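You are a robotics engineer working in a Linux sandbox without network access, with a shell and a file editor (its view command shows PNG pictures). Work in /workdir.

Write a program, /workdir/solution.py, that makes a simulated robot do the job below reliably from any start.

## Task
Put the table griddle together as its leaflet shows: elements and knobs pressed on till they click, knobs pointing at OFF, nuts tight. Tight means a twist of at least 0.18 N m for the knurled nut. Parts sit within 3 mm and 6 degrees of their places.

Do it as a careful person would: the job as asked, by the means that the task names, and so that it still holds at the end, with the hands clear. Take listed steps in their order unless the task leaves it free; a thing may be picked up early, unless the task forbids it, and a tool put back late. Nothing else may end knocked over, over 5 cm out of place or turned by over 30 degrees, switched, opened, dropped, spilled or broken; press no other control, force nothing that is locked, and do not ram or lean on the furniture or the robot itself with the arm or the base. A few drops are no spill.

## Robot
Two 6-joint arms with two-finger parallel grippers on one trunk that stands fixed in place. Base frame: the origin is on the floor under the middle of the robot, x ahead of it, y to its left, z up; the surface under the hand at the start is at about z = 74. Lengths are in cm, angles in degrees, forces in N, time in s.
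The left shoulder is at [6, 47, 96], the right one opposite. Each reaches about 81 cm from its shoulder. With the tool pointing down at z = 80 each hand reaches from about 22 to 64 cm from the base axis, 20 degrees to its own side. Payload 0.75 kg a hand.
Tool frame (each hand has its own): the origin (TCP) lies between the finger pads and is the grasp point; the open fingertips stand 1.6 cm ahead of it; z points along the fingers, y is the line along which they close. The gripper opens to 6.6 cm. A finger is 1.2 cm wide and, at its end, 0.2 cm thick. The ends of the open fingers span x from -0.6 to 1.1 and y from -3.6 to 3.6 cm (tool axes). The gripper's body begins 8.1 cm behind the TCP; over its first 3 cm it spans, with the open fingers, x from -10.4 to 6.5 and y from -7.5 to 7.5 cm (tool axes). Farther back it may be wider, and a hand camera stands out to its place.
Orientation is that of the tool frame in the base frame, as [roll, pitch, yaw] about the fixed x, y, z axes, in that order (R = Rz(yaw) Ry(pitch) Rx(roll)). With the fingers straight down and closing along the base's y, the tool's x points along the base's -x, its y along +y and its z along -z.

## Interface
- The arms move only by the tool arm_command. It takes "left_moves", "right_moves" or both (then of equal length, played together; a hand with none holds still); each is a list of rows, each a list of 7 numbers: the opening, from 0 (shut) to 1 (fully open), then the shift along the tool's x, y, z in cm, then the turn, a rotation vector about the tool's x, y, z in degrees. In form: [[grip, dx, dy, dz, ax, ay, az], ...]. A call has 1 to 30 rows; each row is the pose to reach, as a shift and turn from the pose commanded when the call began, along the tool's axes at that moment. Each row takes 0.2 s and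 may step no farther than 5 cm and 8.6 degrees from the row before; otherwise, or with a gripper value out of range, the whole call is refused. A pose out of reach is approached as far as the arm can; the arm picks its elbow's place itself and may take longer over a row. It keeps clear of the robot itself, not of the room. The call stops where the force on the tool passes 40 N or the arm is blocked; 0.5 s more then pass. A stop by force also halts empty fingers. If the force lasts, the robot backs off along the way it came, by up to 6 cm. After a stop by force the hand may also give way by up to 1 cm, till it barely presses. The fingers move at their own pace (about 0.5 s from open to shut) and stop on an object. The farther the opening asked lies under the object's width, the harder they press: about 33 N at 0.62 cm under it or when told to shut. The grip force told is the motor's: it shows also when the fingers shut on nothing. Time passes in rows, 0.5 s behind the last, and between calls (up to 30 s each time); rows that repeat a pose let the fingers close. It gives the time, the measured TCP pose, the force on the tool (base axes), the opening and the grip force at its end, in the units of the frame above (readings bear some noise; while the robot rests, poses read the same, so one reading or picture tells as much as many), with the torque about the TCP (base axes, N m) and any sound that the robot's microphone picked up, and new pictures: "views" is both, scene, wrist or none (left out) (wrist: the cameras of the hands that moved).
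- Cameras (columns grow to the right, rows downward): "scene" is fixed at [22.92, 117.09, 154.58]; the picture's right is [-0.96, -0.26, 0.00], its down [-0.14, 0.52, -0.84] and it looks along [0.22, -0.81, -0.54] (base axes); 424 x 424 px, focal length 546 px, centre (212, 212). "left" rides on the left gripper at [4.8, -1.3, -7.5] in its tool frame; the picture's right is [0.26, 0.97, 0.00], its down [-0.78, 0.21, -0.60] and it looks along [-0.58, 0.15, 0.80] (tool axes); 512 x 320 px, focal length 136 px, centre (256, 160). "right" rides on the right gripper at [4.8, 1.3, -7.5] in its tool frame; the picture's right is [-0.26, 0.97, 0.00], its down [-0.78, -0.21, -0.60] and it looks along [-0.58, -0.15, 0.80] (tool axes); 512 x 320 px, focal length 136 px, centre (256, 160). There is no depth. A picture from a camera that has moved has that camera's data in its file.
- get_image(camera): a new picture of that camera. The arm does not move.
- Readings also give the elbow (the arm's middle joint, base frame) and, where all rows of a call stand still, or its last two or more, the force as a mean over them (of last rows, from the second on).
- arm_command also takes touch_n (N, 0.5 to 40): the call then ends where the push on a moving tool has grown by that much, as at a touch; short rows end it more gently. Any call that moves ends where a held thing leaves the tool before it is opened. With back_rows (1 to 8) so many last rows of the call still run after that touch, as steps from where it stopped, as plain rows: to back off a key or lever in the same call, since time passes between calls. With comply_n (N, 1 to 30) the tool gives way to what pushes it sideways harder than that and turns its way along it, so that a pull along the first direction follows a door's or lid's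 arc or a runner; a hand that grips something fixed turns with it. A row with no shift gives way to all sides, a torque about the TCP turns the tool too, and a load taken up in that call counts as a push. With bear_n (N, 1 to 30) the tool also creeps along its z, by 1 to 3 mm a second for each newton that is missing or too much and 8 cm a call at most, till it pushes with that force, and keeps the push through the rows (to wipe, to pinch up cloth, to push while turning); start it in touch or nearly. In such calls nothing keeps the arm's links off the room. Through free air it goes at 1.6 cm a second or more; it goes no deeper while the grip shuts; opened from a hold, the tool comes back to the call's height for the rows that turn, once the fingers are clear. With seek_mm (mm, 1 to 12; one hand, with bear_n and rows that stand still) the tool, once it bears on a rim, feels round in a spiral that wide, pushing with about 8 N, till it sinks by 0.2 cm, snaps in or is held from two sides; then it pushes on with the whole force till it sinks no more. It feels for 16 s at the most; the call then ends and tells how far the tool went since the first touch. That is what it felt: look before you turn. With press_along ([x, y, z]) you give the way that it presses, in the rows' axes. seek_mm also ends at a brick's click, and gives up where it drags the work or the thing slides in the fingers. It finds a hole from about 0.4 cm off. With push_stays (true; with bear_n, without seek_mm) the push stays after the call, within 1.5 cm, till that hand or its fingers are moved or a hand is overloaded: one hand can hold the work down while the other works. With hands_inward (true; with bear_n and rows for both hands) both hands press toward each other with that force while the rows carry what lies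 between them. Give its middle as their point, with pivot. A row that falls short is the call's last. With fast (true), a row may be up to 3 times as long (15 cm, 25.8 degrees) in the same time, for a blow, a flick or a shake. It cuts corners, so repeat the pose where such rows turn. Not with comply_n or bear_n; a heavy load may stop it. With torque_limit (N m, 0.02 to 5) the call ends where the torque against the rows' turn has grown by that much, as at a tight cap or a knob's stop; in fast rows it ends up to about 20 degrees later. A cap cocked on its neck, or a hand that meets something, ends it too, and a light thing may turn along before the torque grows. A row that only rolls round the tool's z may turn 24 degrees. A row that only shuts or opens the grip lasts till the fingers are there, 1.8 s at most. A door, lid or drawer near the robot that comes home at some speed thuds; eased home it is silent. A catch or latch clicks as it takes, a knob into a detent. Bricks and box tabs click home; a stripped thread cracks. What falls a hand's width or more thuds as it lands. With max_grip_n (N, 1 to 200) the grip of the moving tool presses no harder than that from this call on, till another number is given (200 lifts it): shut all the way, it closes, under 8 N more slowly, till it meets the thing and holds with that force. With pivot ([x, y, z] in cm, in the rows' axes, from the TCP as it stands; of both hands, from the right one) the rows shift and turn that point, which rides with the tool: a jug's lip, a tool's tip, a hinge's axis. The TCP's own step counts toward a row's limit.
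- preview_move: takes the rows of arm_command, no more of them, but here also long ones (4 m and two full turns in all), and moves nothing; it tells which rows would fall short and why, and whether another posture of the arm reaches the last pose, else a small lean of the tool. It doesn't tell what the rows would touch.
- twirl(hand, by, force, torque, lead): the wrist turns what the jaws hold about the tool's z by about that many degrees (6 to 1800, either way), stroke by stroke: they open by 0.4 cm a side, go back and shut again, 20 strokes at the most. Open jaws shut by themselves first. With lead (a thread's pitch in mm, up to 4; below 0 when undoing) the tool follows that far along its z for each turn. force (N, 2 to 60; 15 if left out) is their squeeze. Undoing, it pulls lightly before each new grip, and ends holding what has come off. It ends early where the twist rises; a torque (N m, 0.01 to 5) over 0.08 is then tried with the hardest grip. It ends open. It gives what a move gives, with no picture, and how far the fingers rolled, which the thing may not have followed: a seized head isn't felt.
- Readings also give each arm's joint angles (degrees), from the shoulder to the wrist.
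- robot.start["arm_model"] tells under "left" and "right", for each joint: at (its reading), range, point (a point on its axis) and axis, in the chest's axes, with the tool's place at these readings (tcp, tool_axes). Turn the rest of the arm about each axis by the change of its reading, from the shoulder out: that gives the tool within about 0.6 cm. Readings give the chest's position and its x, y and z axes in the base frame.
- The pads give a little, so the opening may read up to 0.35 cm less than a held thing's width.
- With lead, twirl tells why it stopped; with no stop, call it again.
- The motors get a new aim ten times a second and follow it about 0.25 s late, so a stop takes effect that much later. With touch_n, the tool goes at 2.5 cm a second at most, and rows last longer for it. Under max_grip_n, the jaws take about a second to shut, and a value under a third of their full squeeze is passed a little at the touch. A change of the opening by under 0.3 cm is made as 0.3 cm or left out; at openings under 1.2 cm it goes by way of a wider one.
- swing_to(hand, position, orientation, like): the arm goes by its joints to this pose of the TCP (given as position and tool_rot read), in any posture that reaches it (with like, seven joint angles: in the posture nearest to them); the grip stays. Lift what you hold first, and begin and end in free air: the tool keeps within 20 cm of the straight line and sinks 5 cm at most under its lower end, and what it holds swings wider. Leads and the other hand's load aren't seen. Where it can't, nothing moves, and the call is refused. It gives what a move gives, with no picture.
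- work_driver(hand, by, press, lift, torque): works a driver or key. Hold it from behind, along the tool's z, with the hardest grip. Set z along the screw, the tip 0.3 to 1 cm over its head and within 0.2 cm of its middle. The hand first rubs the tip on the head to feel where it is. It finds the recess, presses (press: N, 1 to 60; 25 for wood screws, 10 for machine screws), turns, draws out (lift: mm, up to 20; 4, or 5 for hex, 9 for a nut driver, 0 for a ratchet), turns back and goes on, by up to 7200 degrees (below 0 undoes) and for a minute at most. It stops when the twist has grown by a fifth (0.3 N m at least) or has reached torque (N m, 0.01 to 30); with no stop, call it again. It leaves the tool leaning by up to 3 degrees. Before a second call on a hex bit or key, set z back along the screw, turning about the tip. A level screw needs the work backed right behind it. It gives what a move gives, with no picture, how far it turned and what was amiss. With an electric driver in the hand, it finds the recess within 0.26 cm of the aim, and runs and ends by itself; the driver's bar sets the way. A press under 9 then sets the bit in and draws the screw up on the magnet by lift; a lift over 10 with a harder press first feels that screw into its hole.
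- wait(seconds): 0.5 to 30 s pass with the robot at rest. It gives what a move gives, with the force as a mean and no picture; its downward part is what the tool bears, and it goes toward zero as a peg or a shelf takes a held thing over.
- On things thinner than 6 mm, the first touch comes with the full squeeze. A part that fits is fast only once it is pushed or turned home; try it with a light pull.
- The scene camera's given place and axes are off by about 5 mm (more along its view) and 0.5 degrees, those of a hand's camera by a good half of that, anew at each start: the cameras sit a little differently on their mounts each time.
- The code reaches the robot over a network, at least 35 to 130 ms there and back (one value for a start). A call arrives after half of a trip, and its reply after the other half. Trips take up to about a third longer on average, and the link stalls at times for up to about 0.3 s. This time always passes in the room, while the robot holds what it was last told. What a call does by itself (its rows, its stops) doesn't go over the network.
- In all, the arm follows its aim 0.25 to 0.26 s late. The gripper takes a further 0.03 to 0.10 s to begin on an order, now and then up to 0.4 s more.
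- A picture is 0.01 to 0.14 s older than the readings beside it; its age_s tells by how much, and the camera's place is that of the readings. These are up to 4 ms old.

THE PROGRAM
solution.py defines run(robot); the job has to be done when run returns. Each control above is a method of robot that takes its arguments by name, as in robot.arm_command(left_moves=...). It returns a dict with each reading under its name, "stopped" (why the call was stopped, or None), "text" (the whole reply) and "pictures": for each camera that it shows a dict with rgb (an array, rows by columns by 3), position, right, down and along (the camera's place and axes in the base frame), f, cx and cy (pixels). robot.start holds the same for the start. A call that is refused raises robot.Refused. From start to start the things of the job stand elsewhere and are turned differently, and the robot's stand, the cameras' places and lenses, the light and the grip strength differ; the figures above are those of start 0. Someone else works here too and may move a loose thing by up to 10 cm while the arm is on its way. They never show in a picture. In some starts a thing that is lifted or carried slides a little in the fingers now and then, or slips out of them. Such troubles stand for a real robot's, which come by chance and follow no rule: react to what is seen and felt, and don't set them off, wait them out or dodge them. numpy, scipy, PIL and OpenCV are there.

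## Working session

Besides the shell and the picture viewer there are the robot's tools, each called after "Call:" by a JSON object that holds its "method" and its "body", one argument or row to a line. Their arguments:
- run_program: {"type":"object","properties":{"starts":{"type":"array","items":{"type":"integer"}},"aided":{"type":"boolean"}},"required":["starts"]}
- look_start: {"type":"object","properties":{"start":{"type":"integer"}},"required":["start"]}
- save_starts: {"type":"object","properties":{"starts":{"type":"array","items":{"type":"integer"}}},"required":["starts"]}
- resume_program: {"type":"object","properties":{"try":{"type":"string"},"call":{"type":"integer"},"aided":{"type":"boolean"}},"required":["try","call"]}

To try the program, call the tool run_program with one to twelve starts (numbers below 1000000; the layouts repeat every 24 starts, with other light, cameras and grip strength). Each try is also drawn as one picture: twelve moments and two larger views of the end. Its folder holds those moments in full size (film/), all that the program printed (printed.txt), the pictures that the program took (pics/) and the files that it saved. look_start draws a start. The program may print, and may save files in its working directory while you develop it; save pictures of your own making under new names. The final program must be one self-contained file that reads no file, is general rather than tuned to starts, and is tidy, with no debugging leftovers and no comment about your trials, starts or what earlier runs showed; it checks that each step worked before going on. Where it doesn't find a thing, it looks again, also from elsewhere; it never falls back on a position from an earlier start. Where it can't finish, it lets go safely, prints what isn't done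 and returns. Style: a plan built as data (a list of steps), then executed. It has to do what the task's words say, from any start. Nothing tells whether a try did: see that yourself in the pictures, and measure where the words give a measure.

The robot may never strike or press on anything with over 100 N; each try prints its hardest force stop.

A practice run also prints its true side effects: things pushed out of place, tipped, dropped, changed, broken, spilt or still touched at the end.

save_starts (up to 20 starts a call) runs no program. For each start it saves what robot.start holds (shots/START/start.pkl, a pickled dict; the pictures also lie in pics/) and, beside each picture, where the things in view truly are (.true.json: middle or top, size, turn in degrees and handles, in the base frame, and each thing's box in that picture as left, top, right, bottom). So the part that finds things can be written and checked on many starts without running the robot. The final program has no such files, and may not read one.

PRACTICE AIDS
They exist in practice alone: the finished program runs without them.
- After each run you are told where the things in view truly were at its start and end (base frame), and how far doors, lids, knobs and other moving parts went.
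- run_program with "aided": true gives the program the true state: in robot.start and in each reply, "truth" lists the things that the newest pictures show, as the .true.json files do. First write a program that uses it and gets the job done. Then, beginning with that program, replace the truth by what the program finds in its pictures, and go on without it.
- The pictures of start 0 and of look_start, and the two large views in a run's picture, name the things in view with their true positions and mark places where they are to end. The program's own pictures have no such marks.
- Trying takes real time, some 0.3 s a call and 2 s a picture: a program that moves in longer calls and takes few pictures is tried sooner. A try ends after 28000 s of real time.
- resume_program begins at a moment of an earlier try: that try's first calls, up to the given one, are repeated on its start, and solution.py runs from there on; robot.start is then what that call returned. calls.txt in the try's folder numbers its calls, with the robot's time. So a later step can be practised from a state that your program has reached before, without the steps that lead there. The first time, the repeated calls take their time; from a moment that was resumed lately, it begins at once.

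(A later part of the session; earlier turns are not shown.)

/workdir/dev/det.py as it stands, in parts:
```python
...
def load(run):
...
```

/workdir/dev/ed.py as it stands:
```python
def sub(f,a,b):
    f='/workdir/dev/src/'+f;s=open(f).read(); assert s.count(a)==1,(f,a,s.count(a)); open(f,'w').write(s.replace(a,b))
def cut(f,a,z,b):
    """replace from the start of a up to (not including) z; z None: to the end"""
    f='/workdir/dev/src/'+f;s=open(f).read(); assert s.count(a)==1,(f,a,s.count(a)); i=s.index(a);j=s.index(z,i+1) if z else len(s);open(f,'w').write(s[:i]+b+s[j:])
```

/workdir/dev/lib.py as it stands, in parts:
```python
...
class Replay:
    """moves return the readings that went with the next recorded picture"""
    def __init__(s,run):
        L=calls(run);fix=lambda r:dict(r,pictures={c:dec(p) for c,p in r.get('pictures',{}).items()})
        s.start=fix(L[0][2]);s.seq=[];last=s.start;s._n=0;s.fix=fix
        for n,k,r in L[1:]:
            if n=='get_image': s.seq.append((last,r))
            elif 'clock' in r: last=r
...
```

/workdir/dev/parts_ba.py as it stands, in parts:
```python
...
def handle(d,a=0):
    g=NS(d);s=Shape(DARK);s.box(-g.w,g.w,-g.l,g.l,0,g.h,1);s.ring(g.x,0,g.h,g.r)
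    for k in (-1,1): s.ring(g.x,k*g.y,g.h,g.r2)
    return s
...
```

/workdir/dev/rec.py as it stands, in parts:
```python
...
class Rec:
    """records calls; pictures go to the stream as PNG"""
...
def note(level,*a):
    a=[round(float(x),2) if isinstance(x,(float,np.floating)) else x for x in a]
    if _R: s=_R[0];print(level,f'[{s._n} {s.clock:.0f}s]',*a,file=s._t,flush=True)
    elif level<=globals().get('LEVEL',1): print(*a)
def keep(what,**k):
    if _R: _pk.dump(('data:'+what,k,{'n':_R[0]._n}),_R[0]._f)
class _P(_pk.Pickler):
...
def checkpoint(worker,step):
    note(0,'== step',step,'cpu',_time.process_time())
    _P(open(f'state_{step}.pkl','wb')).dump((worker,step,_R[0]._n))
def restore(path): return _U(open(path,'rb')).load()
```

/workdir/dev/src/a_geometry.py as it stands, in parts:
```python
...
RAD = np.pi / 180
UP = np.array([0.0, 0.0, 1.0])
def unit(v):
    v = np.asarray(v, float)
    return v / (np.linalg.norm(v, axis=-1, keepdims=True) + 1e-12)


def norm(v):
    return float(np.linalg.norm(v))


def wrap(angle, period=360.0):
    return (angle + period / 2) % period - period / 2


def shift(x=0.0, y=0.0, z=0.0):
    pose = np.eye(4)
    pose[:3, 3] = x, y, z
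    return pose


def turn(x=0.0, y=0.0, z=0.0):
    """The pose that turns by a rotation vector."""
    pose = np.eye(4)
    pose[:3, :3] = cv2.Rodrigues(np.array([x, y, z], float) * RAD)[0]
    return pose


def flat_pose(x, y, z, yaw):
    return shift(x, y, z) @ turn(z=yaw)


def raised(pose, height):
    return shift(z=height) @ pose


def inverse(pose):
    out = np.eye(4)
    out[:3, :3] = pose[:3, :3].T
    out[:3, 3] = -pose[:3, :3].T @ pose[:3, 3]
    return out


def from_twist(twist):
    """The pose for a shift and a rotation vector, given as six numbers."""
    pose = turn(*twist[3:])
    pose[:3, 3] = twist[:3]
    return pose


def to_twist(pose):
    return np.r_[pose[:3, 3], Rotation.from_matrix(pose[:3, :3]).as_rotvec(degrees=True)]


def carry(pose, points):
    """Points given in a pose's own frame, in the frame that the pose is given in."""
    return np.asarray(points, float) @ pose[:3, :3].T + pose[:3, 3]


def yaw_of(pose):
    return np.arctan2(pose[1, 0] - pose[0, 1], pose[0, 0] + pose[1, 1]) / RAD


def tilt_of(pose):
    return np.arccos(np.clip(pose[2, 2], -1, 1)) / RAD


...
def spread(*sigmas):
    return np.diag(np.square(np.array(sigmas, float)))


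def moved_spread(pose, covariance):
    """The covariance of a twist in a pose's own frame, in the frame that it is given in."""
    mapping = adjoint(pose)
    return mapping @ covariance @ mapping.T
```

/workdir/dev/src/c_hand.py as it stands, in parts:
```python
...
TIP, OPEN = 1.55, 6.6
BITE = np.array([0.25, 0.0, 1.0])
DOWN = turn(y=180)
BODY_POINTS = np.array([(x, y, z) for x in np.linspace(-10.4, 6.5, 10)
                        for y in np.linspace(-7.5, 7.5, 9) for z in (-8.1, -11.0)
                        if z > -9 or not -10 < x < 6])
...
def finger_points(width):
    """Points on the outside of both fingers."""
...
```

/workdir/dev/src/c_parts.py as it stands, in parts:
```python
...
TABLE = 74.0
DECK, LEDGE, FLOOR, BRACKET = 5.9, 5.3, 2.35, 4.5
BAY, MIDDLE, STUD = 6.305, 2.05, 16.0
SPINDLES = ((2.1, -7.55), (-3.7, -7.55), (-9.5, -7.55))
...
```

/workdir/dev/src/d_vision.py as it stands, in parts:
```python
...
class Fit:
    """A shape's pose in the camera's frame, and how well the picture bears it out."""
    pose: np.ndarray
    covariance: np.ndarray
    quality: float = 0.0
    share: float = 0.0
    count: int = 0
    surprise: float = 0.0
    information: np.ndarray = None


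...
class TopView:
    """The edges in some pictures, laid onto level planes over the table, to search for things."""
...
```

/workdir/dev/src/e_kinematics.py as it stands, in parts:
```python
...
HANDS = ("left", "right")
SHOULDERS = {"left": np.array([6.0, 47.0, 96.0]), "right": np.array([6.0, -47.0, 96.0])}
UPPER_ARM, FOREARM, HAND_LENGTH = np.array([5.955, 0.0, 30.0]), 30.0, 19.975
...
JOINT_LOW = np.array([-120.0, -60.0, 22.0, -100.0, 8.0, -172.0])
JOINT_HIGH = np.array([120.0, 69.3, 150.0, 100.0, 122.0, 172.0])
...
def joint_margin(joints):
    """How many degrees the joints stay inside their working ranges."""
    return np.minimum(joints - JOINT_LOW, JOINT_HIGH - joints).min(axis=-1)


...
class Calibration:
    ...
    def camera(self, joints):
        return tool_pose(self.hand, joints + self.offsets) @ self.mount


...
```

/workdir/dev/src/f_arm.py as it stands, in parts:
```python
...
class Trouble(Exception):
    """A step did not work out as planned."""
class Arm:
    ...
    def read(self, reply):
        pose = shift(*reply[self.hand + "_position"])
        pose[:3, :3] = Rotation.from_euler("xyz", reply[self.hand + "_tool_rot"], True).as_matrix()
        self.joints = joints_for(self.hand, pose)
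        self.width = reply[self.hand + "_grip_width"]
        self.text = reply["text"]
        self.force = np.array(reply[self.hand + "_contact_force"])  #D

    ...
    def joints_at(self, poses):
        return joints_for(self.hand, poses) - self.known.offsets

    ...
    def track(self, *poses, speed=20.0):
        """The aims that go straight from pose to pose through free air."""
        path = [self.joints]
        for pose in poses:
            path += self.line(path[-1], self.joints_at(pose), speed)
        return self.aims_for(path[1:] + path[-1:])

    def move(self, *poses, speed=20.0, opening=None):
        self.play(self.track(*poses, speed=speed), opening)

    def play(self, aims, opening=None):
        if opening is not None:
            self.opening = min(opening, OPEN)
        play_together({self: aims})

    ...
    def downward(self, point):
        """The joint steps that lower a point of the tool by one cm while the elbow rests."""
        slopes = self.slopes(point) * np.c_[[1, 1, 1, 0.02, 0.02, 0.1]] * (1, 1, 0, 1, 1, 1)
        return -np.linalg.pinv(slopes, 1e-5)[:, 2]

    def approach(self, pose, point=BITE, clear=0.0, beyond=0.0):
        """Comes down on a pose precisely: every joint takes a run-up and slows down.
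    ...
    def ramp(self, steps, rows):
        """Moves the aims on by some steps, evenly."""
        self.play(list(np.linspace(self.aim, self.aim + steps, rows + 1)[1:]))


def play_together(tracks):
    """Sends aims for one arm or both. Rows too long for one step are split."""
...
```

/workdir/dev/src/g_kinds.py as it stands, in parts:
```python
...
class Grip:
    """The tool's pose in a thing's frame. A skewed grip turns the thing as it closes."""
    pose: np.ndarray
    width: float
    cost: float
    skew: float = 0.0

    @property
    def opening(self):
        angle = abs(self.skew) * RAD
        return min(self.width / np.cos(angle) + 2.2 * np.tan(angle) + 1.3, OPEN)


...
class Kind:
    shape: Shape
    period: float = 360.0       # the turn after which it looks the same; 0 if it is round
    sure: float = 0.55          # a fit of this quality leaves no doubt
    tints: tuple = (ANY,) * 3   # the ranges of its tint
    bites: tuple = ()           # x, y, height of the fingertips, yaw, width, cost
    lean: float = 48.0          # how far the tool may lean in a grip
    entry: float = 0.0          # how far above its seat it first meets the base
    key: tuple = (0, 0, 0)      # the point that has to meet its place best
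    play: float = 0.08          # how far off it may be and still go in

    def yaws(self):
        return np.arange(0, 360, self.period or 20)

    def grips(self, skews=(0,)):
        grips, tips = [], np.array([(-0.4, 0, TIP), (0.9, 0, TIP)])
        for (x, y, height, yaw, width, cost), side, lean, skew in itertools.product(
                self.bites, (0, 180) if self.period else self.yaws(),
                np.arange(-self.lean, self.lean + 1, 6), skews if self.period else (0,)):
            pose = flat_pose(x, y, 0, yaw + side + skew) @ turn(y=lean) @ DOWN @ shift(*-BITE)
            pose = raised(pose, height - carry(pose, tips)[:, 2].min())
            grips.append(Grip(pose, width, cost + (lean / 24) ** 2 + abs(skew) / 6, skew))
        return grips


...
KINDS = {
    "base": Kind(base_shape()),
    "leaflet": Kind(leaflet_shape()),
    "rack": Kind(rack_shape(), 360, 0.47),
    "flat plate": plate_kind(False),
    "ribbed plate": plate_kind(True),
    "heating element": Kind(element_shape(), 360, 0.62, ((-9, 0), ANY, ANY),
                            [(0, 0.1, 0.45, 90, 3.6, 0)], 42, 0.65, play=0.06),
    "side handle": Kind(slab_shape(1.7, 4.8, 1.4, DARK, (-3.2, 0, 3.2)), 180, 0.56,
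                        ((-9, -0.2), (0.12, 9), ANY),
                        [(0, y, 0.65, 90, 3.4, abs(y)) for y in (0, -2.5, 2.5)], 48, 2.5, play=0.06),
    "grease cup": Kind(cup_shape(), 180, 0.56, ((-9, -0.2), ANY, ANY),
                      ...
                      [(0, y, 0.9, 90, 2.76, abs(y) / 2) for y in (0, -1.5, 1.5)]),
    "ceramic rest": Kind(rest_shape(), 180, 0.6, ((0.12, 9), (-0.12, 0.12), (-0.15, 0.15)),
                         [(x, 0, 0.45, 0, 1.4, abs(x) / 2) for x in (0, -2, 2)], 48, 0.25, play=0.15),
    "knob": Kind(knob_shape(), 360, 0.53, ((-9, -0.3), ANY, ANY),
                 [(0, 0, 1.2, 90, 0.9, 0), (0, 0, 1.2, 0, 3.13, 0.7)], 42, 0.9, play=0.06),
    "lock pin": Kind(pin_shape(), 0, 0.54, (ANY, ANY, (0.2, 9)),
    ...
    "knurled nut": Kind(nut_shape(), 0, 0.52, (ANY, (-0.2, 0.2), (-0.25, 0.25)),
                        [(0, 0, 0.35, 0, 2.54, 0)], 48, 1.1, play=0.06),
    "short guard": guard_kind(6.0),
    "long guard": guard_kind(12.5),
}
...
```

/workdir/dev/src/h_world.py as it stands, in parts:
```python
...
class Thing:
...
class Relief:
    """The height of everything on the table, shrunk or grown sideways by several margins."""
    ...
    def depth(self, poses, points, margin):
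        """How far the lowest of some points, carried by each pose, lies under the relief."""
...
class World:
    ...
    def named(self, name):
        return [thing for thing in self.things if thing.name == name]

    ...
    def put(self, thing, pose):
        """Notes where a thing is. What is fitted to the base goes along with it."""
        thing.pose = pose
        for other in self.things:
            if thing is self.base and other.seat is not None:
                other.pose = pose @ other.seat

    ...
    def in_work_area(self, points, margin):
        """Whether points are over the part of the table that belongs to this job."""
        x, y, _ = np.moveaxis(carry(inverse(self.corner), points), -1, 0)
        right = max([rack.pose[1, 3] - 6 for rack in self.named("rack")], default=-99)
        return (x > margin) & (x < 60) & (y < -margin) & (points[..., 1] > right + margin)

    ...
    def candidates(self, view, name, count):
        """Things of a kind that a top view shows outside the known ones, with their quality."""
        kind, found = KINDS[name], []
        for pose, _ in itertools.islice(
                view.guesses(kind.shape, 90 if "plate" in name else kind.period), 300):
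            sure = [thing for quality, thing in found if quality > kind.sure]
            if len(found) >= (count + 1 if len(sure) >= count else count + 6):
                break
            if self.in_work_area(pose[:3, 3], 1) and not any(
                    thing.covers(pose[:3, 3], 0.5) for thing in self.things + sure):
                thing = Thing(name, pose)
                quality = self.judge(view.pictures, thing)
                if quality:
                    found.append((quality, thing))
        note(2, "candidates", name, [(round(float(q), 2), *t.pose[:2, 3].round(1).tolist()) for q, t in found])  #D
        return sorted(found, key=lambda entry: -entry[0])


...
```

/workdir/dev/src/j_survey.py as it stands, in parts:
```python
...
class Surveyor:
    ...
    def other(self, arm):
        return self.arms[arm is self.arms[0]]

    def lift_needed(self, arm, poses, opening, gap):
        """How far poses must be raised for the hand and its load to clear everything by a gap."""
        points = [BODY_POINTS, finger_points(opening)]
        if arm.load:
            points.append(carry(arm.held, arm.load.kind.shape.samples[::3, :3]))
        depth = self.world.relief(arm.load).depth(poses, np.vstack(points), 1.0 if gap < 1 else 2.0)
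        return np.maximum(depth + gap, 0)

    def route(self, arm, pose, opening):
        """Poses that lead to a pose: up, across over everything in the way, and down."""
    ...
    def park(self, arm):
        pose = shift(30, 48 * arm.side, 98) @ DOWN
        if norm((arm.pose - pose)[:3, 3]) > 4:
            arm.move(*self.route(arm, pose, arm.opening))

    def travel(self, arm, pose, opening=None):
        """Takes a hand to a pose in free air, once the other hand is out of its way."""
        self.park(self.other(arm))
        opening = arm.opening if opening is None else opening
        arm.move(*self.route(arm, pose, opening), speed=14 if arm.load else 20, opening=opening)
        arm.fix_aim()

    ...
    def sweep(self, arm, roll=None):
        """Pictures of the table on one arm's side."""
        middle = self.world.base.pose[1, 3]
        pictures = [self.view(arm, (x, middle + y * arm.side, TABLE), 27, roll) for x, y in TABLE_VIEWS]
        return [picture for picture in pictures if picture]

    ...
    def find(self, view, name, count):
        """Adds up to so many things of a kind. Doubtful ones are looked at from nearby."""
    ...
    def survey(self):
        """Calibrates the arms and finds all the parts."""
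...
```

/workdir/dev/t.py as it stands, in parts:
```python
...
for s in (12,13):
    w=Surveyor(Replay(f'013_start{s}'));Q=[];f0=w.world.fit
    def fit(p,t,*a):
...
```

View /workdir/v/a.png

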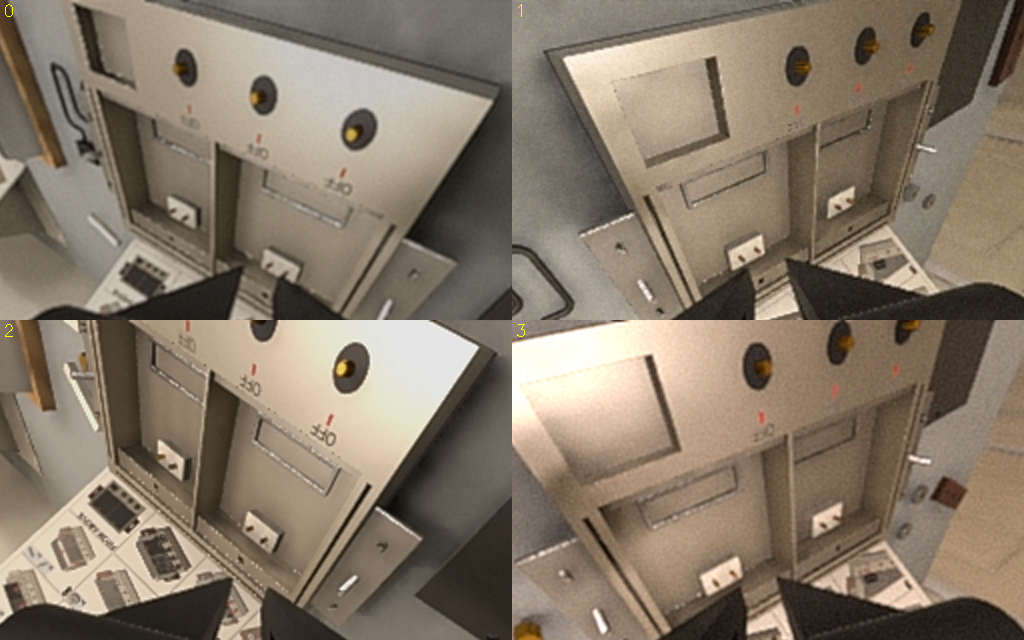

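```bash
cd /workdir/dev; python - <<'E'
from ed import *
sub('h_world.py','''            if self.in_work_area(pose[:3, 3], 1) and not any(
''','''            if self.in_work_area(carry(pose, kind.shape.samples[:, :3]), -0.7).all() and not any(
''')
sub('g_kinds.py','''    """The tool's pose in a thing's frame. A skewed grip turns the thing as it closes."""
    pose: np.ndarray
    width: float
    cost: float
    skew: float = 0.0
''','''    """The tool's pose in a thing's frame. A skewed grip turns the thing square as it closes."""
    pose: np.ndarray
    width: float
    cost: float = 0.0
    skew: float = 0.0

    def square(self):
        point = carry(self.pose, BITE)
        return Grip(flat_pose(*point, -self.skew) @ shift(*-point) @ self.pose, self.width)
''')
sub('g_kinds.py','''    key: tuple = (0, 0, 0)      # the point that has to meet its place best
''','')
sub('g_kinds.py','''    play: float = 0.08          # how far off it may be and still go in
''','''    play: float = 0.08          # how far off it may be and still go in
    drop: float = 0.0           # how far above its seat the fingers have to let go
    fixing: str = "lay"         # lay, click or screw
''')
sub('g_kinds.py','''            pose = flat_pose(x, y, 0, yaw + side + skew) @ turn(y=lean) @ DOWN @ shift(*-BITE)
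''','''            bite = BITE * (0.2 if self.fixing == "screw" else 1, 1, 1)
            pose = flat_pose(x, y, 0, yaw + side + skew) @ turn(y=lean) @ DOWN @ shift(*-bite)
''')
sub('g_kinds.py','42, 0.65, play=0.06)','42, 0.65, 0.06, fixing="click")')
sub('g_kinds.py','48, 2.5, play=0.06)','48, 2.5, 0.06, 0.7)')
sub('g_kinds.py','(0, y, 0.65, 90, 3.4','(0, y, 0.75, 90, 3.4')
sub('g_kinds.py','42, 0.9, play=0.06)','42, 0.9, 0.06, fixing="click")')
sub('g_kinds.py','48, 1.1, play=0.06)','48, 1.1, 0.06, fixing="screw")')
sub('g_kinds.py','48, 0.25, play=0.15)','48, 0.25, 0.15)')
E
cat > src/i_planner.py <<'E'
# --------------------------------------------------------------------------------------
# Choosing arms, grips and places. Costs are infinite where something can't be done.
# --------------------------------------------------------------------------------------

SKEWS = (0, -14, 14, -28, 28, -42, 42)
HOP_COST = 5.0
HANDOVER_COSTS = {"flat plate": 20, "ribbed plate": 20, "short guard": 40, "long guard": 40,
                  "heating element": 12, "ceramic rest": 12}


@dataclass
class Choice:
    """A way to take a thing: straight to its goal, or first to a spot on the way."""
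    cost: float = np.inf
    arm: Arm = None
    grip: Grip = None
    spot: np.ndarray = None


def reach_costs(arm, tools):
    outward = unit((tools[..., :3, 3] - SHOULDERS[arm.hand]) * (1, 1, 0))
    farther = tools.copy()
    farther[..., :3, 3] += 0.4 * outward
    joints = arm.joints_at(farther)
    margin = np.minimum(joint_margin(joints), arm.margin(raised(tools, 5)))
    wrist_ahead = tools[..., 0, 3] - HAND_LENGTH * tools[..., 0, 2] > 17
    cost = 4 * np.exp(-np.abs(margin) / 5) + (joints[..., 5] / 220) ** 2
    return np.where((margin > 0) & wrist_ahead, cost, np.inf)


def grip_costs(arm, poses, grips, relief=None, slack=None):
    """What each grip costs with the thing at each pose. Slack is how far the fingers open."""
    tools = np.asarray(poses)[:, None] @ np.array([grip.pose for grip in grips])
    costs = reach_costs(arm, tools)
    openings = np.array([grip.opening if slack is None else grip.width + slack for grip in grips])
    for opening in set(openings) if relief else ():
        chosen, fingers = np.isfinite(costs) & (openings == opening), finger_points(opening)
        inside, near, close = (relief.depth(tools[chosen], fingers, margin) for margin in (-0.25, 0.25, 1.0))
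        blocked = (inside > 0) | (relief.depth(tools[chosen], BODY_POINTS, 1.0) > -0.5)
        crowding = 4 * np.clip(near, 0, 2) + np.clip(close, 0, 2)
        costs[chosen] += np.where(blocked, np.inf, crowding * (1.0 if slack is None else 0.15))
    return costs


class Goal:
    """Where a thing is to go, and what each arm's grips cost there."""

    def __init__(self, arms, kind, pose, relief):
        self.relief, self.options = relief, {}
        self.poses = np.array([pose @ turn(z=yaw) for yaw in kind.yaws()])
        grips = [grip for grip in kind.grips() if kind.fixing != "screw" or grip.pose[2, 2] < -0.999]
        for arm in arms:
            costs = grip_costs(arm, raised(self.poses, kind.drop), grips, relief, 0.2).min(axis=0)
            costs += [grip.cost for grip in grips]
            best = [k for k in np.argsort(costs)[:40] if np.isfinite(costs[k])]
            if best:
                self.options[arm] = [grips[k] for k in best], costs[best]

    def from_poses(self, poses, relief):
        """The best choice for taking the thing here from each of some poses."""
        choices = [Choice()] * len(poses)
        for arm, (grips, there) in self.options.items():
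            for k, costs in enumerate(grip_costs(arm, poses, grips, relief) + there):
                if costs.min() < choices[k].cost:
                    choices[k] = Choice(costs.min(), arm, grips[costs.argmin()])
        return choices


def free_spots(world, thing, relief):
    """Poses at which a thing can be set down: on the table, or on the plates once both are in."""
    rng = np.random.default_rng(0)
    outline = thing.kind.shape.samples[::2, :3] * (1, 1, 0)
    spots = np.array([flat_pose(x, y, TABLE, rng.uniform(0, 360))
                      for x in np.arange(24, 66, 1.5) for y in np.arange(-50, 56, 1.5)])
    points = outline @ np.swapaxes(spots[:, :3, :3], 1, 2) + spots[:, None, :3, 3]
    spots = spots[world.in_work_area(points, 2.5).all(axis=1) & (relief.depth(spots, outline, 2.5) < 0.05)]
    if sum("plate" in other.name and other.seat is not None for other in world.things) == 2:
        upper = np.array([world.base.pose @ flat_pose(x, y, DECK, rng.uniform(0, 360))
                          for x in np.arange(-10, 10.1, 0.5) for y in np.arange(-1, 6.1, 0.7)])
        spots = np.concatenate([spots, upper[relief.depth(upper, outline, 1.0) < 0.5]])
    return spots


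def choose_hop(arms, world, thing, goal, ghosts=()):
    """The best way to set a thing down where it is easier to take on. Ghosts keep places free."""
    present = world.relief(thing)
    future = Relief([other for other in world.things if other is not thing] + list(ghosts))
    grips, best = thing.kind.grips(SKEWS), Choice()
    for arm in arms:
        here = grip_costs(arm, [thing.pose], grips, present)[0] + [grip.cost for grip in grips]
        usable = [k for k in np.argsort(here) if here[k] < here.min() + 8]
        usable = usable[:10] + usable[10::len(usable) // 40 + 1]
        spots = free_spots(world, thing, future)
        for relief in (None, future) if usable and len(spots) else ():
            onward = np.array([choice.cost for choice in goal.from_poses(spots, relief)])
            apart = np.linalg.norm(spots[:, :2, 3] - goal.poses[0, :2, 3], axis=1)
            way = np.linalg.norm(spots[:, :2, 3] - thing.pose[:2, 3], axis=1)
            onward = np.minimum(onward, 30 + 0.3 * apart) + 0.015 * (way + apart)
            costs = grip_costs(arm, spots, [grips[k].square() for k in usable], relief)
            costs += here[usable] + onward[:, None]
            spot, grip = np.unravel_index(costs.argmin(), costs.shape)
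            if relief and costs.min() + HOP_COST < best.cost:
                best = Choice(costs.min() + HOP_COST, arm, grips[usable[grip]], spots[spot])
            spots = spots[np.argsort(costs.min(axis=1))[:60]]
    return best


def slide_path(start, end, step=2.5):
    """Poses of the base on its way over the table; its ends move by a step at most."""
    swing, way = wrap(yaw_of(end) - yaw_of(start)), (end - start)[:2, 3]
    count = int((norm(way) + abs(swing) * RAD * 14) / step) + 1
    return [flat_pose(*(start[:2, 3] + part * way), start[2, 3], yaw_of(start) + part * swing)
            for part in np.linspace(0, 1, count + 1)[1:]]


def in_the_way(world, end):
    """The things that the base would hit, or leave no room to grip, on its way to a pose."""
    ghosts = [Thing("base", pose) for pose in slide_path(world.base.pose, end, 4)]
    body = np.array([(14.1, 9.85, 0), (17.55, 4.75, MIDDLE)])
    found = []
    for thing in world.things[1:]:
        checks = [(ghost, thing.kind.shape.samples[::4, :3], 1.2) for ghost in ghosts]
        checks += [(ghosts[-1], [(x, y, 0)], 3.8) for x, y, *_ in thing.kind.bites[:1]]
        for ghost, points, margin in checks if norm((thing.pose - end)[:2, 3]) < 42 else ():
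            x, y, _ = carry(inverse(ghost.pose) @ thing.pose, points).T[:, :, None]
            if ((np.abs(x) < body[:, 0] + margin) & (np.abs(y - body[:, 2]) < body[:, 1] + margin)).any():
                found.append(thing)
                break
    return found


def choose_work_pose(arms, world, seats):
    """Where on the table the base should stand so that the arms reach all the seats well."""
    facing = 90 * np.sign(yaw_of(world.base.pose))
    poses = np.array([flat_pose(x, y, TABLE, facing + yaw) for x in np.arange(33, 47.0)
                      for y in np.arange(-9, 7, 1.5) for yaw in range(-20, 21, 5)])
    corners = [(x, y, 0) for x in (-14.1, 14.1) for y in (-9.85, 9.85)]
    poses = np.array([pose for pose in poses if world.in_work_area(carry(pose, corners), 0).all()])
    costs = np.zeros(len(poses))
    for name, seat in seats:
        kind, by_arm = KINDS[name], []
        grips = [grip for grip in kind.grips() if grip.cost < (0.01 if kind.fixing == "screw" else 3.5)]
        for arm in arms:
            away = min(norm((thing.pose[:3, 3] - SHOULDERS[arm.hand])[:2]) for thing in world.named(name)) > 68
            there = grip_costs(arm, poses @ seat, grips[::1 if kind.period else 3])
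            there += [grip.cost for grip in grips[::1 if kind.period else 3]]
            by_arm.append(there.min(axis=1) + away * HANDOVER_COSTS.get(name, HOP_COST))
        costs += np.minimum(np.min(by_arm, axis=0), 100)
    best = np.inf, None
    for k in np.argsort(costs)[:150]:
        cost = costs[k] + sum(HANDOVER_COSTS.get(thing.name, 1) / 4 if thing.kind.bites else 1000
                              for thing in in_the_way(world, poses[k]))
        best = min(best, (cost, k))
    note(1, "work pose", poses[best[1]][:2, 3], yaw_of(poses[best[1]]), best[0], costs[best[1]], costs.min())  #D
    return poses[best[1]]
E
cat > src/k_skills.py <<'E'
# --------------------------------------------------------------------------------------
# Handling the things.
# --------------------------------------------------------------------------------------

ROUGH = spread(0.6, 0.6, 0.2, 0.4, 0.4, 6)
FINE = spread(0.15, 0.15, 0.12, 0.4, 0.4, 1.5)
IN_HAND = spread(0.1, 0.05, 0.1, 1.5, 2.5, 1.5)


class Handler(Surveyor):
    """Picks things up and sets them down."""

    def measure(self, picture, thing, doubt):
        """Updates a thing's pose from a picture."""
        if not thing.kind.period:
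            doubt = spread(1, 1, 1, 1, 1, 0.01) @ doubt @ spread(1, 1, 1, 1, 1, 0.01)
        fit = self.world.fit(picture, thing, doubt)
        note(2, "measure", thing.name, "q", fit.quality, "share", fit.share, "surprise", fit.surprise, to_twist(inverse(thing.pose) @ picture.pose @ fit.pose), "sd", np.sqrt(np.diag(fit.covariance)))  #D
        keep("fit", n=picture.n, name=thing.name, pose=fit.pose, q=fit.quality)  #D
        if fit.quality < thing.kind.sure - 0.08:
            raise Trouble(f"the {thing.name} is not seen where it should be")
        self.world.put(thing, picture.pose @ fit.pose)
        return fit

    def measure_load(self, arm, picture, scale=1.0):
        """Updates how the thing in a hand lies between the fingers."""
        thing = arm.load
        doubt = moved_spread(inverse(arm.held) @ shift(*BITE), IN_HAND)
        thing.pose = arm.pose @ arm.held
        try:
            slid = self.measure(picture, thing, doubt * scale ** 2).surprise > 4
        except Trouble:
            slid = True
        if slid:
            self.measure(picture, thing, doubt * 16)
        arm.held = inverse(arm.pose) @ thing.pose

    def pick(self, thing, arm, grip):
        note(0, "pick", thing.name, arm.hand, thing.pose[:3, 3], "lean", 180 - tilt_of(grip.pose), "skew", grip.skew, arm.joints_at(thing.pose @ grip.pose))  #D
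        wide = max(grip.opening, 4.5)
        clear = self.lift_needed(arm, thing.pose @ grip.pose, wide, 0.6)
        self.travel(arm, raised(thing.pose @ grip.pose, clear + 3), wide)
        self.measure(arm.picture(), thing, ROUGH)
        if arm.margin(thing.pose @ grip.pose) < 0:
            raise Trouble(f"the {thing.name} is out of this grip's reach")
        arm.approach(raised(thing.pose @ grip.pose, clear))
        self.measure(arm.picture(), thing, FINE)
        arm.opening = grip.opening
        arm.approach(thing.pose @ grip.pose, clear=clear - 0.4)
        arm.grip(0)
        note(1, "gripped", arm.width, "of", grip.width, to_twist(inverse(arm.pose) @ thing.pose @ grip.pose))  #D
        if not -0.45 < arm.width - grip.width < (2.5 if grip.skew else 0.5) or arm.width < 0.08:
            raise Trouble(f"the fingers missed the {thing.name}")
        astray = to_twist(inverse(arm.pose) @ thing.pose @ grip.pose) * (1, 0, 1, 0, 1, 0)
        arm.load, arm.held = thing, from_twist(astray) @ inverse(grip.square().pose)
        thing.seat = None
        arm.move(raised(arm.pose, 2.5), speed=4)
        self.measure_load(arm, arm.picture(), 4 if grip.skew else 1)

    def let_go(self, arm, slack=1.2):
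        """Stops pushing, opens the fingers and lifts them clear."""
        if arm.load:
            arm.load.pose = arm.pose @ arm.held
        arm.ramp(arm.joints - arm.lags.mean(axis=0) - arm.aim, 2)
        arm.grip(arm.width + slack)
        arm.load = None
        arm.move(raised(arm.pose, self.lift_needed(arm, arm.pose, arm.opening, 1.5)), speed=6)

    def set_down(self, arm, pose):
        thing = arm.load
        note(0, "set down", thing.name, pose[:3, 3], yaw_of(pose))  #D
        self.travel(arm, raised(pose, 2.5) @ inverse(arm.held))
        self.measure_load(arm, arm.picture())
        arm.approach(pose @ inverse(arm.held), arm.held[:3, 3], 0.4, 0.4)
        self.let_go(arm)
        thing.pose = flat_pose(*thing.pose[:2, 3], pose[2, 3], yaw_of(thing.pose))
        arm.grip(OPEN)
        self.measure(arm.picture(), thing, FINE * 4)

    def find_again(self, thing):
        """Looks for a thing around where it was last, and then all over the table."""
        world, point, pictures = self.world, np.r_[thing.pose[:2, 3], TABLE], []
        near, far = sorted(self.arms, key=lambda arm: norm(point - SHOULDERS[arm.hand]))
        world.things.remove(thing)
        try:
            for arm, roll in ((None, 0), (near, None), (far, None), (near, 70), (far, 70)):
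                pictures += self.sweep(arm, roll) if arm else filter(
                    None, [self.view(near, point, 24, roll) for roll in (-50, 50)])
                for found in self.find(TopView(pictures), thing.name, 1) if pictures else ():
                    thing.pose = found.pose
                    world.things.remove(found)
                    return
            raise Trouble(f"the {thing.name} was not found again")
        finally:
            world.things.append(thing)

    def recover(self, thing):
        """Empties the hands, and finds out where the thing that was handled is now."""
        for arm in self.arms:
            if arm.load and arm.width > 0.08:
                arm.move(raised(arm.pose, 3), speed=4)
                relief = self.world.relief(arm.load)
                spots = free_spots(self.world, arm.load, relief)
                costs = grip_costs(arm, spots, [Grip(inverse(arm.held), arm.width)], relief)[:, 0]
                costs += 0.05 * np.linalg.norm((spots - arm.pose)[:, :3, 3], axis=1)
                self.set_down(arm, spots[costs.argmin()])
                return
            if arm.load or self.lift_needed(arm, arm.pose, arm.width, 0.5):
                self.let_go(arm)
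        self.find_again(thing)

    def persist(self, action, things, tries=8):
        """Repeats an action until it reports that it is done. It is given what to handle."""
        failed = None
        for _ in range(tries):
            try:
                if failed:
                    self.recover(failed)
                thing, choice = things()
                failed = thing
                if action(thing, choice):
                    return
                failed = None
            except Trouble as trouble:
                print("Trying again:", trouble)
                note(0, "TROUBLE", trouble)  #D
        raise Trouble("it did not work in several tries")

    def choose(self, things, goal):
        """Of some things, the one that is easiest to take to a goal, and how."""
        options = [(thing, goal.from_poses([thing.pose], self.world.relief(thing))[0]) for thing in things]
        least = min([costs[0] for _, costs in goal.options.values()], default=np.inf)
        if min(choice.cost for _, choice in options) > least + HOP_COST and "guard" not in things[0].name:
            options += [(thing, choose_hop(self.arms, self.world, thing, goal)) for thing in things]
        note(1, "choose", least, [(round(float(c.cost), 1), c.arm and c.arm.hand) for _, c in options])  #D
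        thing, choice = min(options, key=lambda option: option[1].cost)
        if not choice.arm or not goal.options:
            raise Trouble(f"no grip takes the {thing.name} to its place")
        return thing, choice

    def hop(self, thing, choice):
        self.pick(thing, choice.arm, choice.grip)
        self.set_down(choice.arm, choice.spot)
        return True

    def bring(self, things, goal, finish):
        """Takes one of some things to a goal, by way of other spots where it must."""
        def action(thing, choice):
            if choice.spot is not None:
                return not self.hop(thing, choice)
            self.pick(thing, choice.arm, choice.grip)
            costs = grip_costs(choice.arm, raised(goal.poses, thing.kind.drop), [choice.grip], goal.relief, 0.2)
            finish(choice.arm, turn(z=thing.kind.yaws()[costs.argmin()]))
            return True
        self.persist(action, lambda: self.choose(things, goal))
E
cat > src/l_fitter.py <<'E'
class Fitter(Handler):
    """Slides the base, and fits the parts to it."""

    def goal(self, name, seat, base_pose=None):
        base = self.world.base if base_pose is None else Thing("base", base_pose)
        fitted = [thing for thing in self.world.things if thing.seat is not None]
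        return Goal(self.arms, KINDS[name], base.pose @ seat, Relief([base] + fitted))

    def best_hold(self, arm, bites, poses):
        """The grip on the base that suits an arm best at all of some poses."""
        grips = Kind(None, bites=bites, lean=42).grips()
        costs = grip_costs(arm, poses, grips).sum(axis=0) + [grip.cost for grip in grips]
        tools = self.world.base.pose @ np.array([grip.pose for grip in grips])
        costs[self.world.relief().depth(tools, BODY_POINTS, 1.0) > -0.5] = np.inf
        note(1, "hold", arm.hand, costs.min(), carry(grips[costs.argmin()].pose, BITE), 180 - tilt_of(grips[costs.argmin()].pose))  #D
        if not np.isfinite(costs.min()):
            raise Trouble("the base is out of reach")
        return grips[costs.argmin()]

    def lay_hands(self, grips):
        """Brings both hands to their grips on the base, each by its own camera."""
        base, poses = self.world.base, {}
        for arm in self.arms:
            self.park(arm)
        for arm, grip in grips.items():
            arm.opening = grip.opening
        play_together({arm: arm.track(*self.route(arm, raised(base.pose @ grip.pose, 5), OPEN))
                       for arm, grip in grips.items()})
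        for arm, grip in grips.items():
            self.measure(arm.picture(), base, ROUGH)
            poses[arm] = base.pose @ grip.pose
            arm.approach(raised(poses[arm], 3))
            arm.approach(poses[arm], clear=2.5)

    def slide(self, end, squeeze=0.0):
        """Slides the base with both hands. Each pushes harder the farther it stays behind."""
        base = self.world.base
        start = flat_pose(*base.pose[:3, 3], yaw_of(base.pose))
        holds = {arm: inverse(start) @ arm.pose for arm in self.arms}
        forces = {arm: 6 * unit((end @ holds[arm] - arm.pose)[:3, 3] * (1, 1, 0)) for arm in self.arms}
        path, behind = [start] + slide_path(start, end), 0.0
        for _ in range(len(path) + 10):
            if behind < 2.0 and len(path) > 1:
                path.pop(0)
            tracks = {}
            for arm in self.arms:
                inward = squeeze * unit((path[0] - arm.pose)[:3, 3] * (0, 1, 0))
                aim = (arm.joints_at(path[0] @ holds[arm]) - arm.lags.mean(axis=0)
                       + arm.strain(forces[arm] + inward))
                tracks[arm] = np.linspace(arm.aim, np.clip(aim, JOINT_LOW, JOINT_HIGH), 5)[1:]
            play_together(tracks)
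            lags = {arm: arm.error(path[0] @ holds[arm], BITE)[:3] * (1, 1, 0) for arm in self.arms}
            behind = max(map(norm, lags.values()))
            note(2, "slide", len(path), *[np.r_[arm.error(path[0] @ holds[arm], BITE)[:3], forces[arm][:2], arm.force, arm.width] for arm in self.arms])  #D
            self.world.put(base, shift(*-np.mean(list(lags.values()), axis=0)) @ path[0])
            if len(path) == 1 and behind < 0.6:
                break
            for arm, lag in lags.items():
                force = forces[arm] + 1.8 * lag
                forces[arm] = force * min(1, 24 / (norm(force) + 1e-6))

    def leave_base(self):
        """Takes both hands off the base and looks where it stands."""
        play_together({arm: np.linspace(arm.aim, arm.joints - arm.lags.mean(axis=0), 4)[1:]
                       for arm in self.arms})
        for arm in self.arms:
            arm.opening = arm.width + 1.2
        play_together({arm: [arm.aim] * 2 for arm in self.arms})
        play_together({arm: arm.track(raised(arm.pose, 5), speed=6) for arm in self.arms})
        self.measure(self.arms[0].picture(), self.world.base, ROUGH * 2)
        for arm in self.arms:
            self.park(arm)

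    def move_base(self, end, take_hold, squeeze, tolerance):
        """Slides the base until the cameras show it near enough to a pose."""
        base = self.world.base
        for _ in range(3):
            try:
                take_hold()
                self.slide(end, squeeze)
            except Trouble as trouble:
                print("Trying again:", trouble)
                note(0, "TROUBLE", trouble)  #D
            self.leave_base()
            error = to_twist(inverse(end) @ base.pose)
            note(0, "base moved", base.pose[:3, 3], yaw_of(base.pose), error)  #D
            if norm(error[:2]) + abs(error[5]) * RAD * 10 < tolerance:
                return
        raise Trouble("the base did not slide to its place")

    def draw_base(self, seats):
        """Clears a lane, and draws the base by its side walls to where the arms reach all of it."""
        world = self.world
        end = choose_work_pose(self.arms, world, seats)
        ghosts = [Thing("base", pose) for pose in slide_path(world.base.pose, end)]

        def next_in_the_way():
            options = []
            for thing in in_the_way(world, end):
                if thing.name == "pin block":
                    thing.home = thing.pose if thing.home is None else thing.home
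                    goal = Goal(self.arms, thing.kind, thing.home, Relief([]))
                else:
                    own = [seat for name, seat in seats if name == thing.name]
                    own.sort(key=lambda seat: (end @ seat)[1, 3])
                    goal = self.goal(thing.name, own[ranks[thing]], end)
                options.append((thing, choose_hop(self.arms, world, thing, goal, ghosts)))
                if options[-1][1].cost < HOP_COST + 6:
                    break
            note(1, "clear", [(t.name, round(float(c.cost), 1)) for t, c in options])  #D
            thing, choice = min(options, key=lambda option: option[1].cost)
            if not choice.arm:
                raise Trouble(f"the {thing.name} can't be moved out of the base's way")
            return thing, choice

        def take_hold():
            grips = {}
            for arm in self.arms:
                wall = 13.35 * arm.side * np.sign(world.base.pose[1, 0])
                bites = [(wall, y, 4.75, 90, 1.5, 0) for y in (-1.2, 0.3, 4.2)]
                grips[arm] = self.best_hold(arm, bites, [world.base.pose, end])
            self.lay_hands(grips)
            for arm in self.arms:
                arm.grip(0)
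                if abs(arm.width - 1.5) > 0.5:
                    raise Trouble("the fingers missed the base's wall")

        ranks = {thing: sum(other.pose[1, 3] < thing.pose[1, 3] for other in world.named(thing.name))
                 for thing in world.things}
        while in_the_way(world, end):
            self.persist(self.hop, next_in_the_way)
        world.base.home = world.base.pose
        self.move_base(end, take_hold, 0.0, 1.6)

    def put_back(self):
        """Pushes the base back by its near corners, and returns what else was moved."""
        base = self.world.base

        def take_hold():
            grips, facing = {}, np.sign(base.pose[1, 0])
            for arm in self.arms:
                bites = [(14.4 * arm.side * facing, 10.15 * facing, 3.8, 45 * arm.side, 1.7, 0)]
                grips[arm] = self.best_hold(arm, bites, [base.pose, base.home])
            self.lay_hands(grips)
            inward = {arm: base.pose[:3, :3] @ (arm.side, 1, 0) * -facing for arm in self.arms}
            play_together({arm: arm.track(shift(*inward[arm]) @ arm.pose, speed=2) for arm in self.arms})

        if base.home is not None:
            self.move_base(base.home, take_hold, 3.0, 3.0)
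        for thing in self.world.things[1:]:
            if thing.home is not None:
                self.bring([thing], Goal(self.arms, thing.kind, thing.home, self.world.relief(thing)),
                           lambda arm, twin: self.set_down(arm, arm.load.home @ twin))

    def line_up(self, arm, seat, doubt):
        """Looks at the base and the load; returns the tool's pose with the load on its seat."""
        picture = arm.picture()
        self.measure_load(arm, picture)
        self.measure(picture, self.world.base, doubt)
        return self.world.base.pose @ seat @ inverse(arm.held)

    def feel_in(self, arm, seat):
        """Sets the load on its seat's mouth again and again, in a spiral, until it goes in."""
        kind, drift = arm.load.kind, np.zeros(3)
        self.travel(arm, raised(self.world.base.pose @ seat, max(kind.entry, DECK - seat[2, 3]) + 2) @ inverse(arm.held))
        goal = self.line_up(arm, seat, ROUGH * 0.5)
        for attempt in range(24):
            point = arm.held[:3, 3]
            if attempt % 6 == 0:
                arm.approach(raised(goal, kind.entry + 0.5), point)
                goal = self.line_up(arm, seat, FINE)
            radius = 0.8 * kind.play * np.sqrt(attempt)
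            offset = radius * np.array([np.cos(2.4 * attempt), np.sin(2.4 * attempt), 0])
            arm.approach(shift(*(offset + drift)) @ raised(goal, kind.entry), point, 0.3, 0.65)
            error = -arm.error(goal, point)
            note(1, "peck", attempt, "offset", offset[:2], "at", error, "sunk", kind.entry - error[2])  #D
            if error[2] < max(kind.entry - 0.35, 0.1):
                return goal
            drift += 0.4 * (offset - error[:3]) * (1, 1, 0)
            if attempt == 5 and kind.fixing != "lay": return goal  #D
        raise Trouble(f"the {arm.load.name} did not go in")

    def sink(self, arm, goal, depth):
        """Lowers the load, which is in its seat's mouth, wiggling it where it sticks."""
        point = arm.held[:3, 3]
        left = -arm.error(goal, point)[2] - depth
        if left > 0:
            arm.ramp(arm.downward(point) * (left + 0.2), 2 + int(left / 0.25))
        for size in (1, 2, 3):
            note(1, "sink", -arm.error(goal, point), arm.force)  #D
            if -arm.error(goal, point)[2] < depth + 0.2:
                break
            sway = [size * np.array([0.4 * np.cos(k), 0, 0, 0, 0.8 * np.sin(k), 1.5 * np.sin(k / 2)])
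                    for k in np.arange(12) * np.pi / 3]
            arm.play([arm.aim + step for step in sway] + [arm.aim])

    def press(self, arm, forces, point=BITE):
        """Presses straight down, harder and harder until something clicks."""
        for force in forces:
            strain = arm.strain(-force * UP, point)
            arm.ramp(arm.joints + strain - np.where(strain > 0, *arm.lags) - arm.aim, 4)
            note(1, "press", force, carry(arm.pose, point), arm.force)  #D
            if "click" in arm.text:
                return True
        return False

    def screw(self, arm):
        for _ in range(3):
            reply = self.robot.twirl(hand=arm.hand, by=720, force=20, torque=0.3, lead=1.5)
            arm.read(reply)
            note(1, "twirl", arm.pose[:3, 3], arm.joints, arm.width)  #D
            arm.aim, arm.aim_known, arm.opening = arm.joints - arm.lags.mean(axis=0), False, arm.width
            arm.picture()

    def check(self, arm, thing, seat):
        arm.grip(OPEN)
        picture = arm.picture()
        self.measure(picture, self.world.base, FINE * 4)
        thing.pose = self.world.base.pose @ seat
        self.measure(picture, thing, spread(0.15, 0.15, 0.3, 3, 3, 4))
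        error = to_twist(inverse(self.world.base.pose @ seat) @ thing.pose)
        note(0, "CHECK", thing.name, error)  #D
        thing.seat = inverse(self.world.base.pose) @ thing.pose

    def fit(self, name, seat):
        """Fits one more part of a kind."""
        def finish(arm, twin):
            thing = arm.load
            goal = self.feel_in(arm, seat @ twin)
            if thing.kind.fixing == "click":
                self.press(arm, (6, 12, 18, 24, 28))
            elif thing.kind.fixing == "screw":
                self.screw(arm)
            else:
                self.sink(arm, goal, thing.kind.drop)
            self.let_go(arm, 0.6)
            self.check(arm, thing, seat @ twin)
        loose = [thing for thing in self.world.named(name) if thing.seat is None]
        self.bring(loose, self.goal(name, seat), finish)
E
cat > src/m_plan.py <<'E'
# --------------------------------------------------------------------------------------
# The plan: the leaflet's steps in their order, each part with its seat in the base's frame.
# --------------------------------------------------------------------------------------

SIDES = (-1, 1)
GROOVE = DECK - KINDS["long guard"].entry
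SEATS = (
    [("ceramic rest", shift(side * BAY, -1.59, FLOOR)) for side in SIDES]
    + [("heating element", shift(side * BAY, 5.155, 3.5)) for side in SIDES]
    + [("ribbed plate", shift(-6.33, MIDDLE, LEDGE)), ("flat plate", shift(6.33, MIDDLE, LEDGE))]
    + [("lock pin", shift(side * 6.32, 7.56, 4.03)) for side in SIDES]
    + [("side handle", shift(side * STUD, MIDDLE, BRACKET)) for side in SIDES]
    + [("knurled nut", shift(side * STUD, MIDDLE, DECK)) for side in SIDES]
    + [("short guard", flat_pose(side * 13.355, MIDDLE, GROOVE, 90)) for side in SIDES]
    + [("long guard", shift(0, 9.105, GROOVE)), ("grease cup", shift(9.99, -7.045, 4.5))]
    + [("knob", shift(x, y, 6.0)) for x, y in SPINDLES])

PLAN = (
    [("find the parts", Fitter.survey, ()),
     ("draw the base within reach", Fitter.draw_base, (SEATS,))]
    + [(f"fit a {name}", Fitter.fit, (name, seat)) for name, seat in SEATS]
    + [("put back what was moved", Fitter.put_back, ())])


def run(robot):
    robot = Rec(robot)  #D
    fitter, done = Fitter(robot), 0
    if "RESUME" in globals(): fitter, done = resume(robot, RESUME)  #D
    try:
        for _, action, arguments in PLAN[done:]:
            action(fitter, *arguments)
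            done += 1
            checkpoint(fitter, done)  #D
            if done == globals().get("LAST"): return  #D
    except (Trouble, robot.Refused) as trouble:
        print(f"Stopped, because {trouble}. Not done:", "; ".join(step[0] for step in PLAN[done:]))
        note(0, "STOPPED", trouble)  #D
    for arm in fitter.arms:
        fitter.park(arm)
E
cat >> rec.py <<'E'
def resume(robot,path):
    w,step,n=restore(path);robot._n=n;w.robot=robot
    for a in w.arms: a.robot=robot;a.read(robot.start) if a.hand+'_position' in robot.start else 0
    return w,step
E
cat > mkworlds.py <<'E'
from gba import *
import lib,sys
from lib import _P
for s in sys.argv[1:]:
    if 12<=int(s)<=15: w=Surveyor(Replay(f'013_start{s}'));w.close_looks=None
    else:
        R=Replay(f'007_start{s}');q=R.seq;R.seq=[q[0],q[3],q[3],q[1],q[2],q[2],q[4]];w=Surveyor(R)
        rest={h:[e for e in q[5:] if h in e[1]['pictures']] for h in HANDS}
        def view(arm,*a,R=R,rest=rest):
            if rest[arm.hand]: R.seq=[rest[arm.hand].pop(0)];arm.read(R.seq[0][0]);return arm.picture()
        w.view=view;w.close_looks=None
    lib.LEVEL=-1
    try: w.survey()
    except Exception as e: print(s,repr(e),[t.name for t in w.world.things][-1]);continue
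    w.robot=None
    for a in w.arms: a.robot=None
    _P(open(f'/workdir/dev/w/{s}.pkl','wb')).dump(w);print(s,len(w.world.things),[round(yaw_of(t.pose)) for t in w.world.things if t.name in('rack','leaflet')],(w.world.things[1].pose-w.world.corner)[:2,3])
E
mkdir -p w; (python mkworlds.py 24 1 2 3 4 5 6 7 > o1 2>&1 &) ; python mkworlds.py 8 9 10 11 12 13 14 15 > o2 2>&1; sleep 8; cat o1 o2
```

```text
Traceback (most recent call last):
  File "/workdir/dev/mkworlds.py", line 13, in <module>
    try: w.survey()
         ~~~~~~~~^^
  File "/workdir/dev/src/j_survey.py", line 157, in survey
    self.find_cameras()
    ~~~~~~~~~~~~~~~~~^^
  File "/workdir/dev/src/j_survey.py", line 73, in find_cameras
    pictures = [arm.picture(masked=False)]
                ~~~~~~~~~~~^^^^^^^^^^^^^^
  File "/workdir/dev/src/f_arm.py", line 48, in picture
    picture = Picture(self.robot.get_image(camera=self.hand)["pictures"][self.hand])
                      ~~~~~~~~~~~~~~~~~~~~^^^^^^^^^^^^^^^^^^
  File "/workdir/dev/lib.py", line 24, in get_image
    def get_image(s,camera): r=s.seq.pop(0)[1];s._n=r['n'];return s.fix(r)
                                                    ~^^^^^
KeyError: 'n'

During handling of the above exception, another exception occurred:

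Traceback (most recent call last):
  File "/workdir/dev/mkworlds.py", line 14, in <module>
    except Exception as e: print(s,repr(e),[t.name for t in w.world.things][-1]);continue
                                           ~~~~~~~~~~~~~~~~~~~~~~~~~~~~~~~~^^^^
IndexError: list index out of range
Traceback (most recent call last):
  File "/workdir/dev/mkworlds.py", line 13, in <module>
    try: w.survey()
         ~~~~~~~~^^
  File "/workdir/dev/src/j_survey.py", line 157, in survey
    self.find_cameras()
    ~~~~~~~~~~~~~~~~~^^
  File "/workdir/dev/src/j_survey.py", line 73, in find_cameras
    pictures = [arm.picture(masked=False)]
                ~~~~~~~~~~~^^^^^^^^^^^^^^
  File "/workdir/dev/src/f_arm.py", line 48, in picture
    picture = Picture(self.robot.get_image(camera=self.hand)["pictures"][self.hand])
                      ~~~~~~~~~~~~~~~~~~~~^^^^^^^^^^^^^^^^^^
  File "/workdir/dev/lib.py", line 24, in get_image
    def get_image(s,camera): r=s.seq.pop(0)[1];s._n=r['n'];return s.fix(r)
                                                    ~^^^^^
KeyError: 'n'

During handling of the above exception, another exception occurred:

Traceback (most recent call last):
  File "/workdir/dev/mkworlds.py", line 14, in <module>
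    except Exception as e: print(s,repr(e),[t.name for t in w.world.things][-1]);continue
                                           ~~~~~~~~~~~~~~~~~~~~~~~~~~~~~~~~^^^^
IndexError: list index out of range
```

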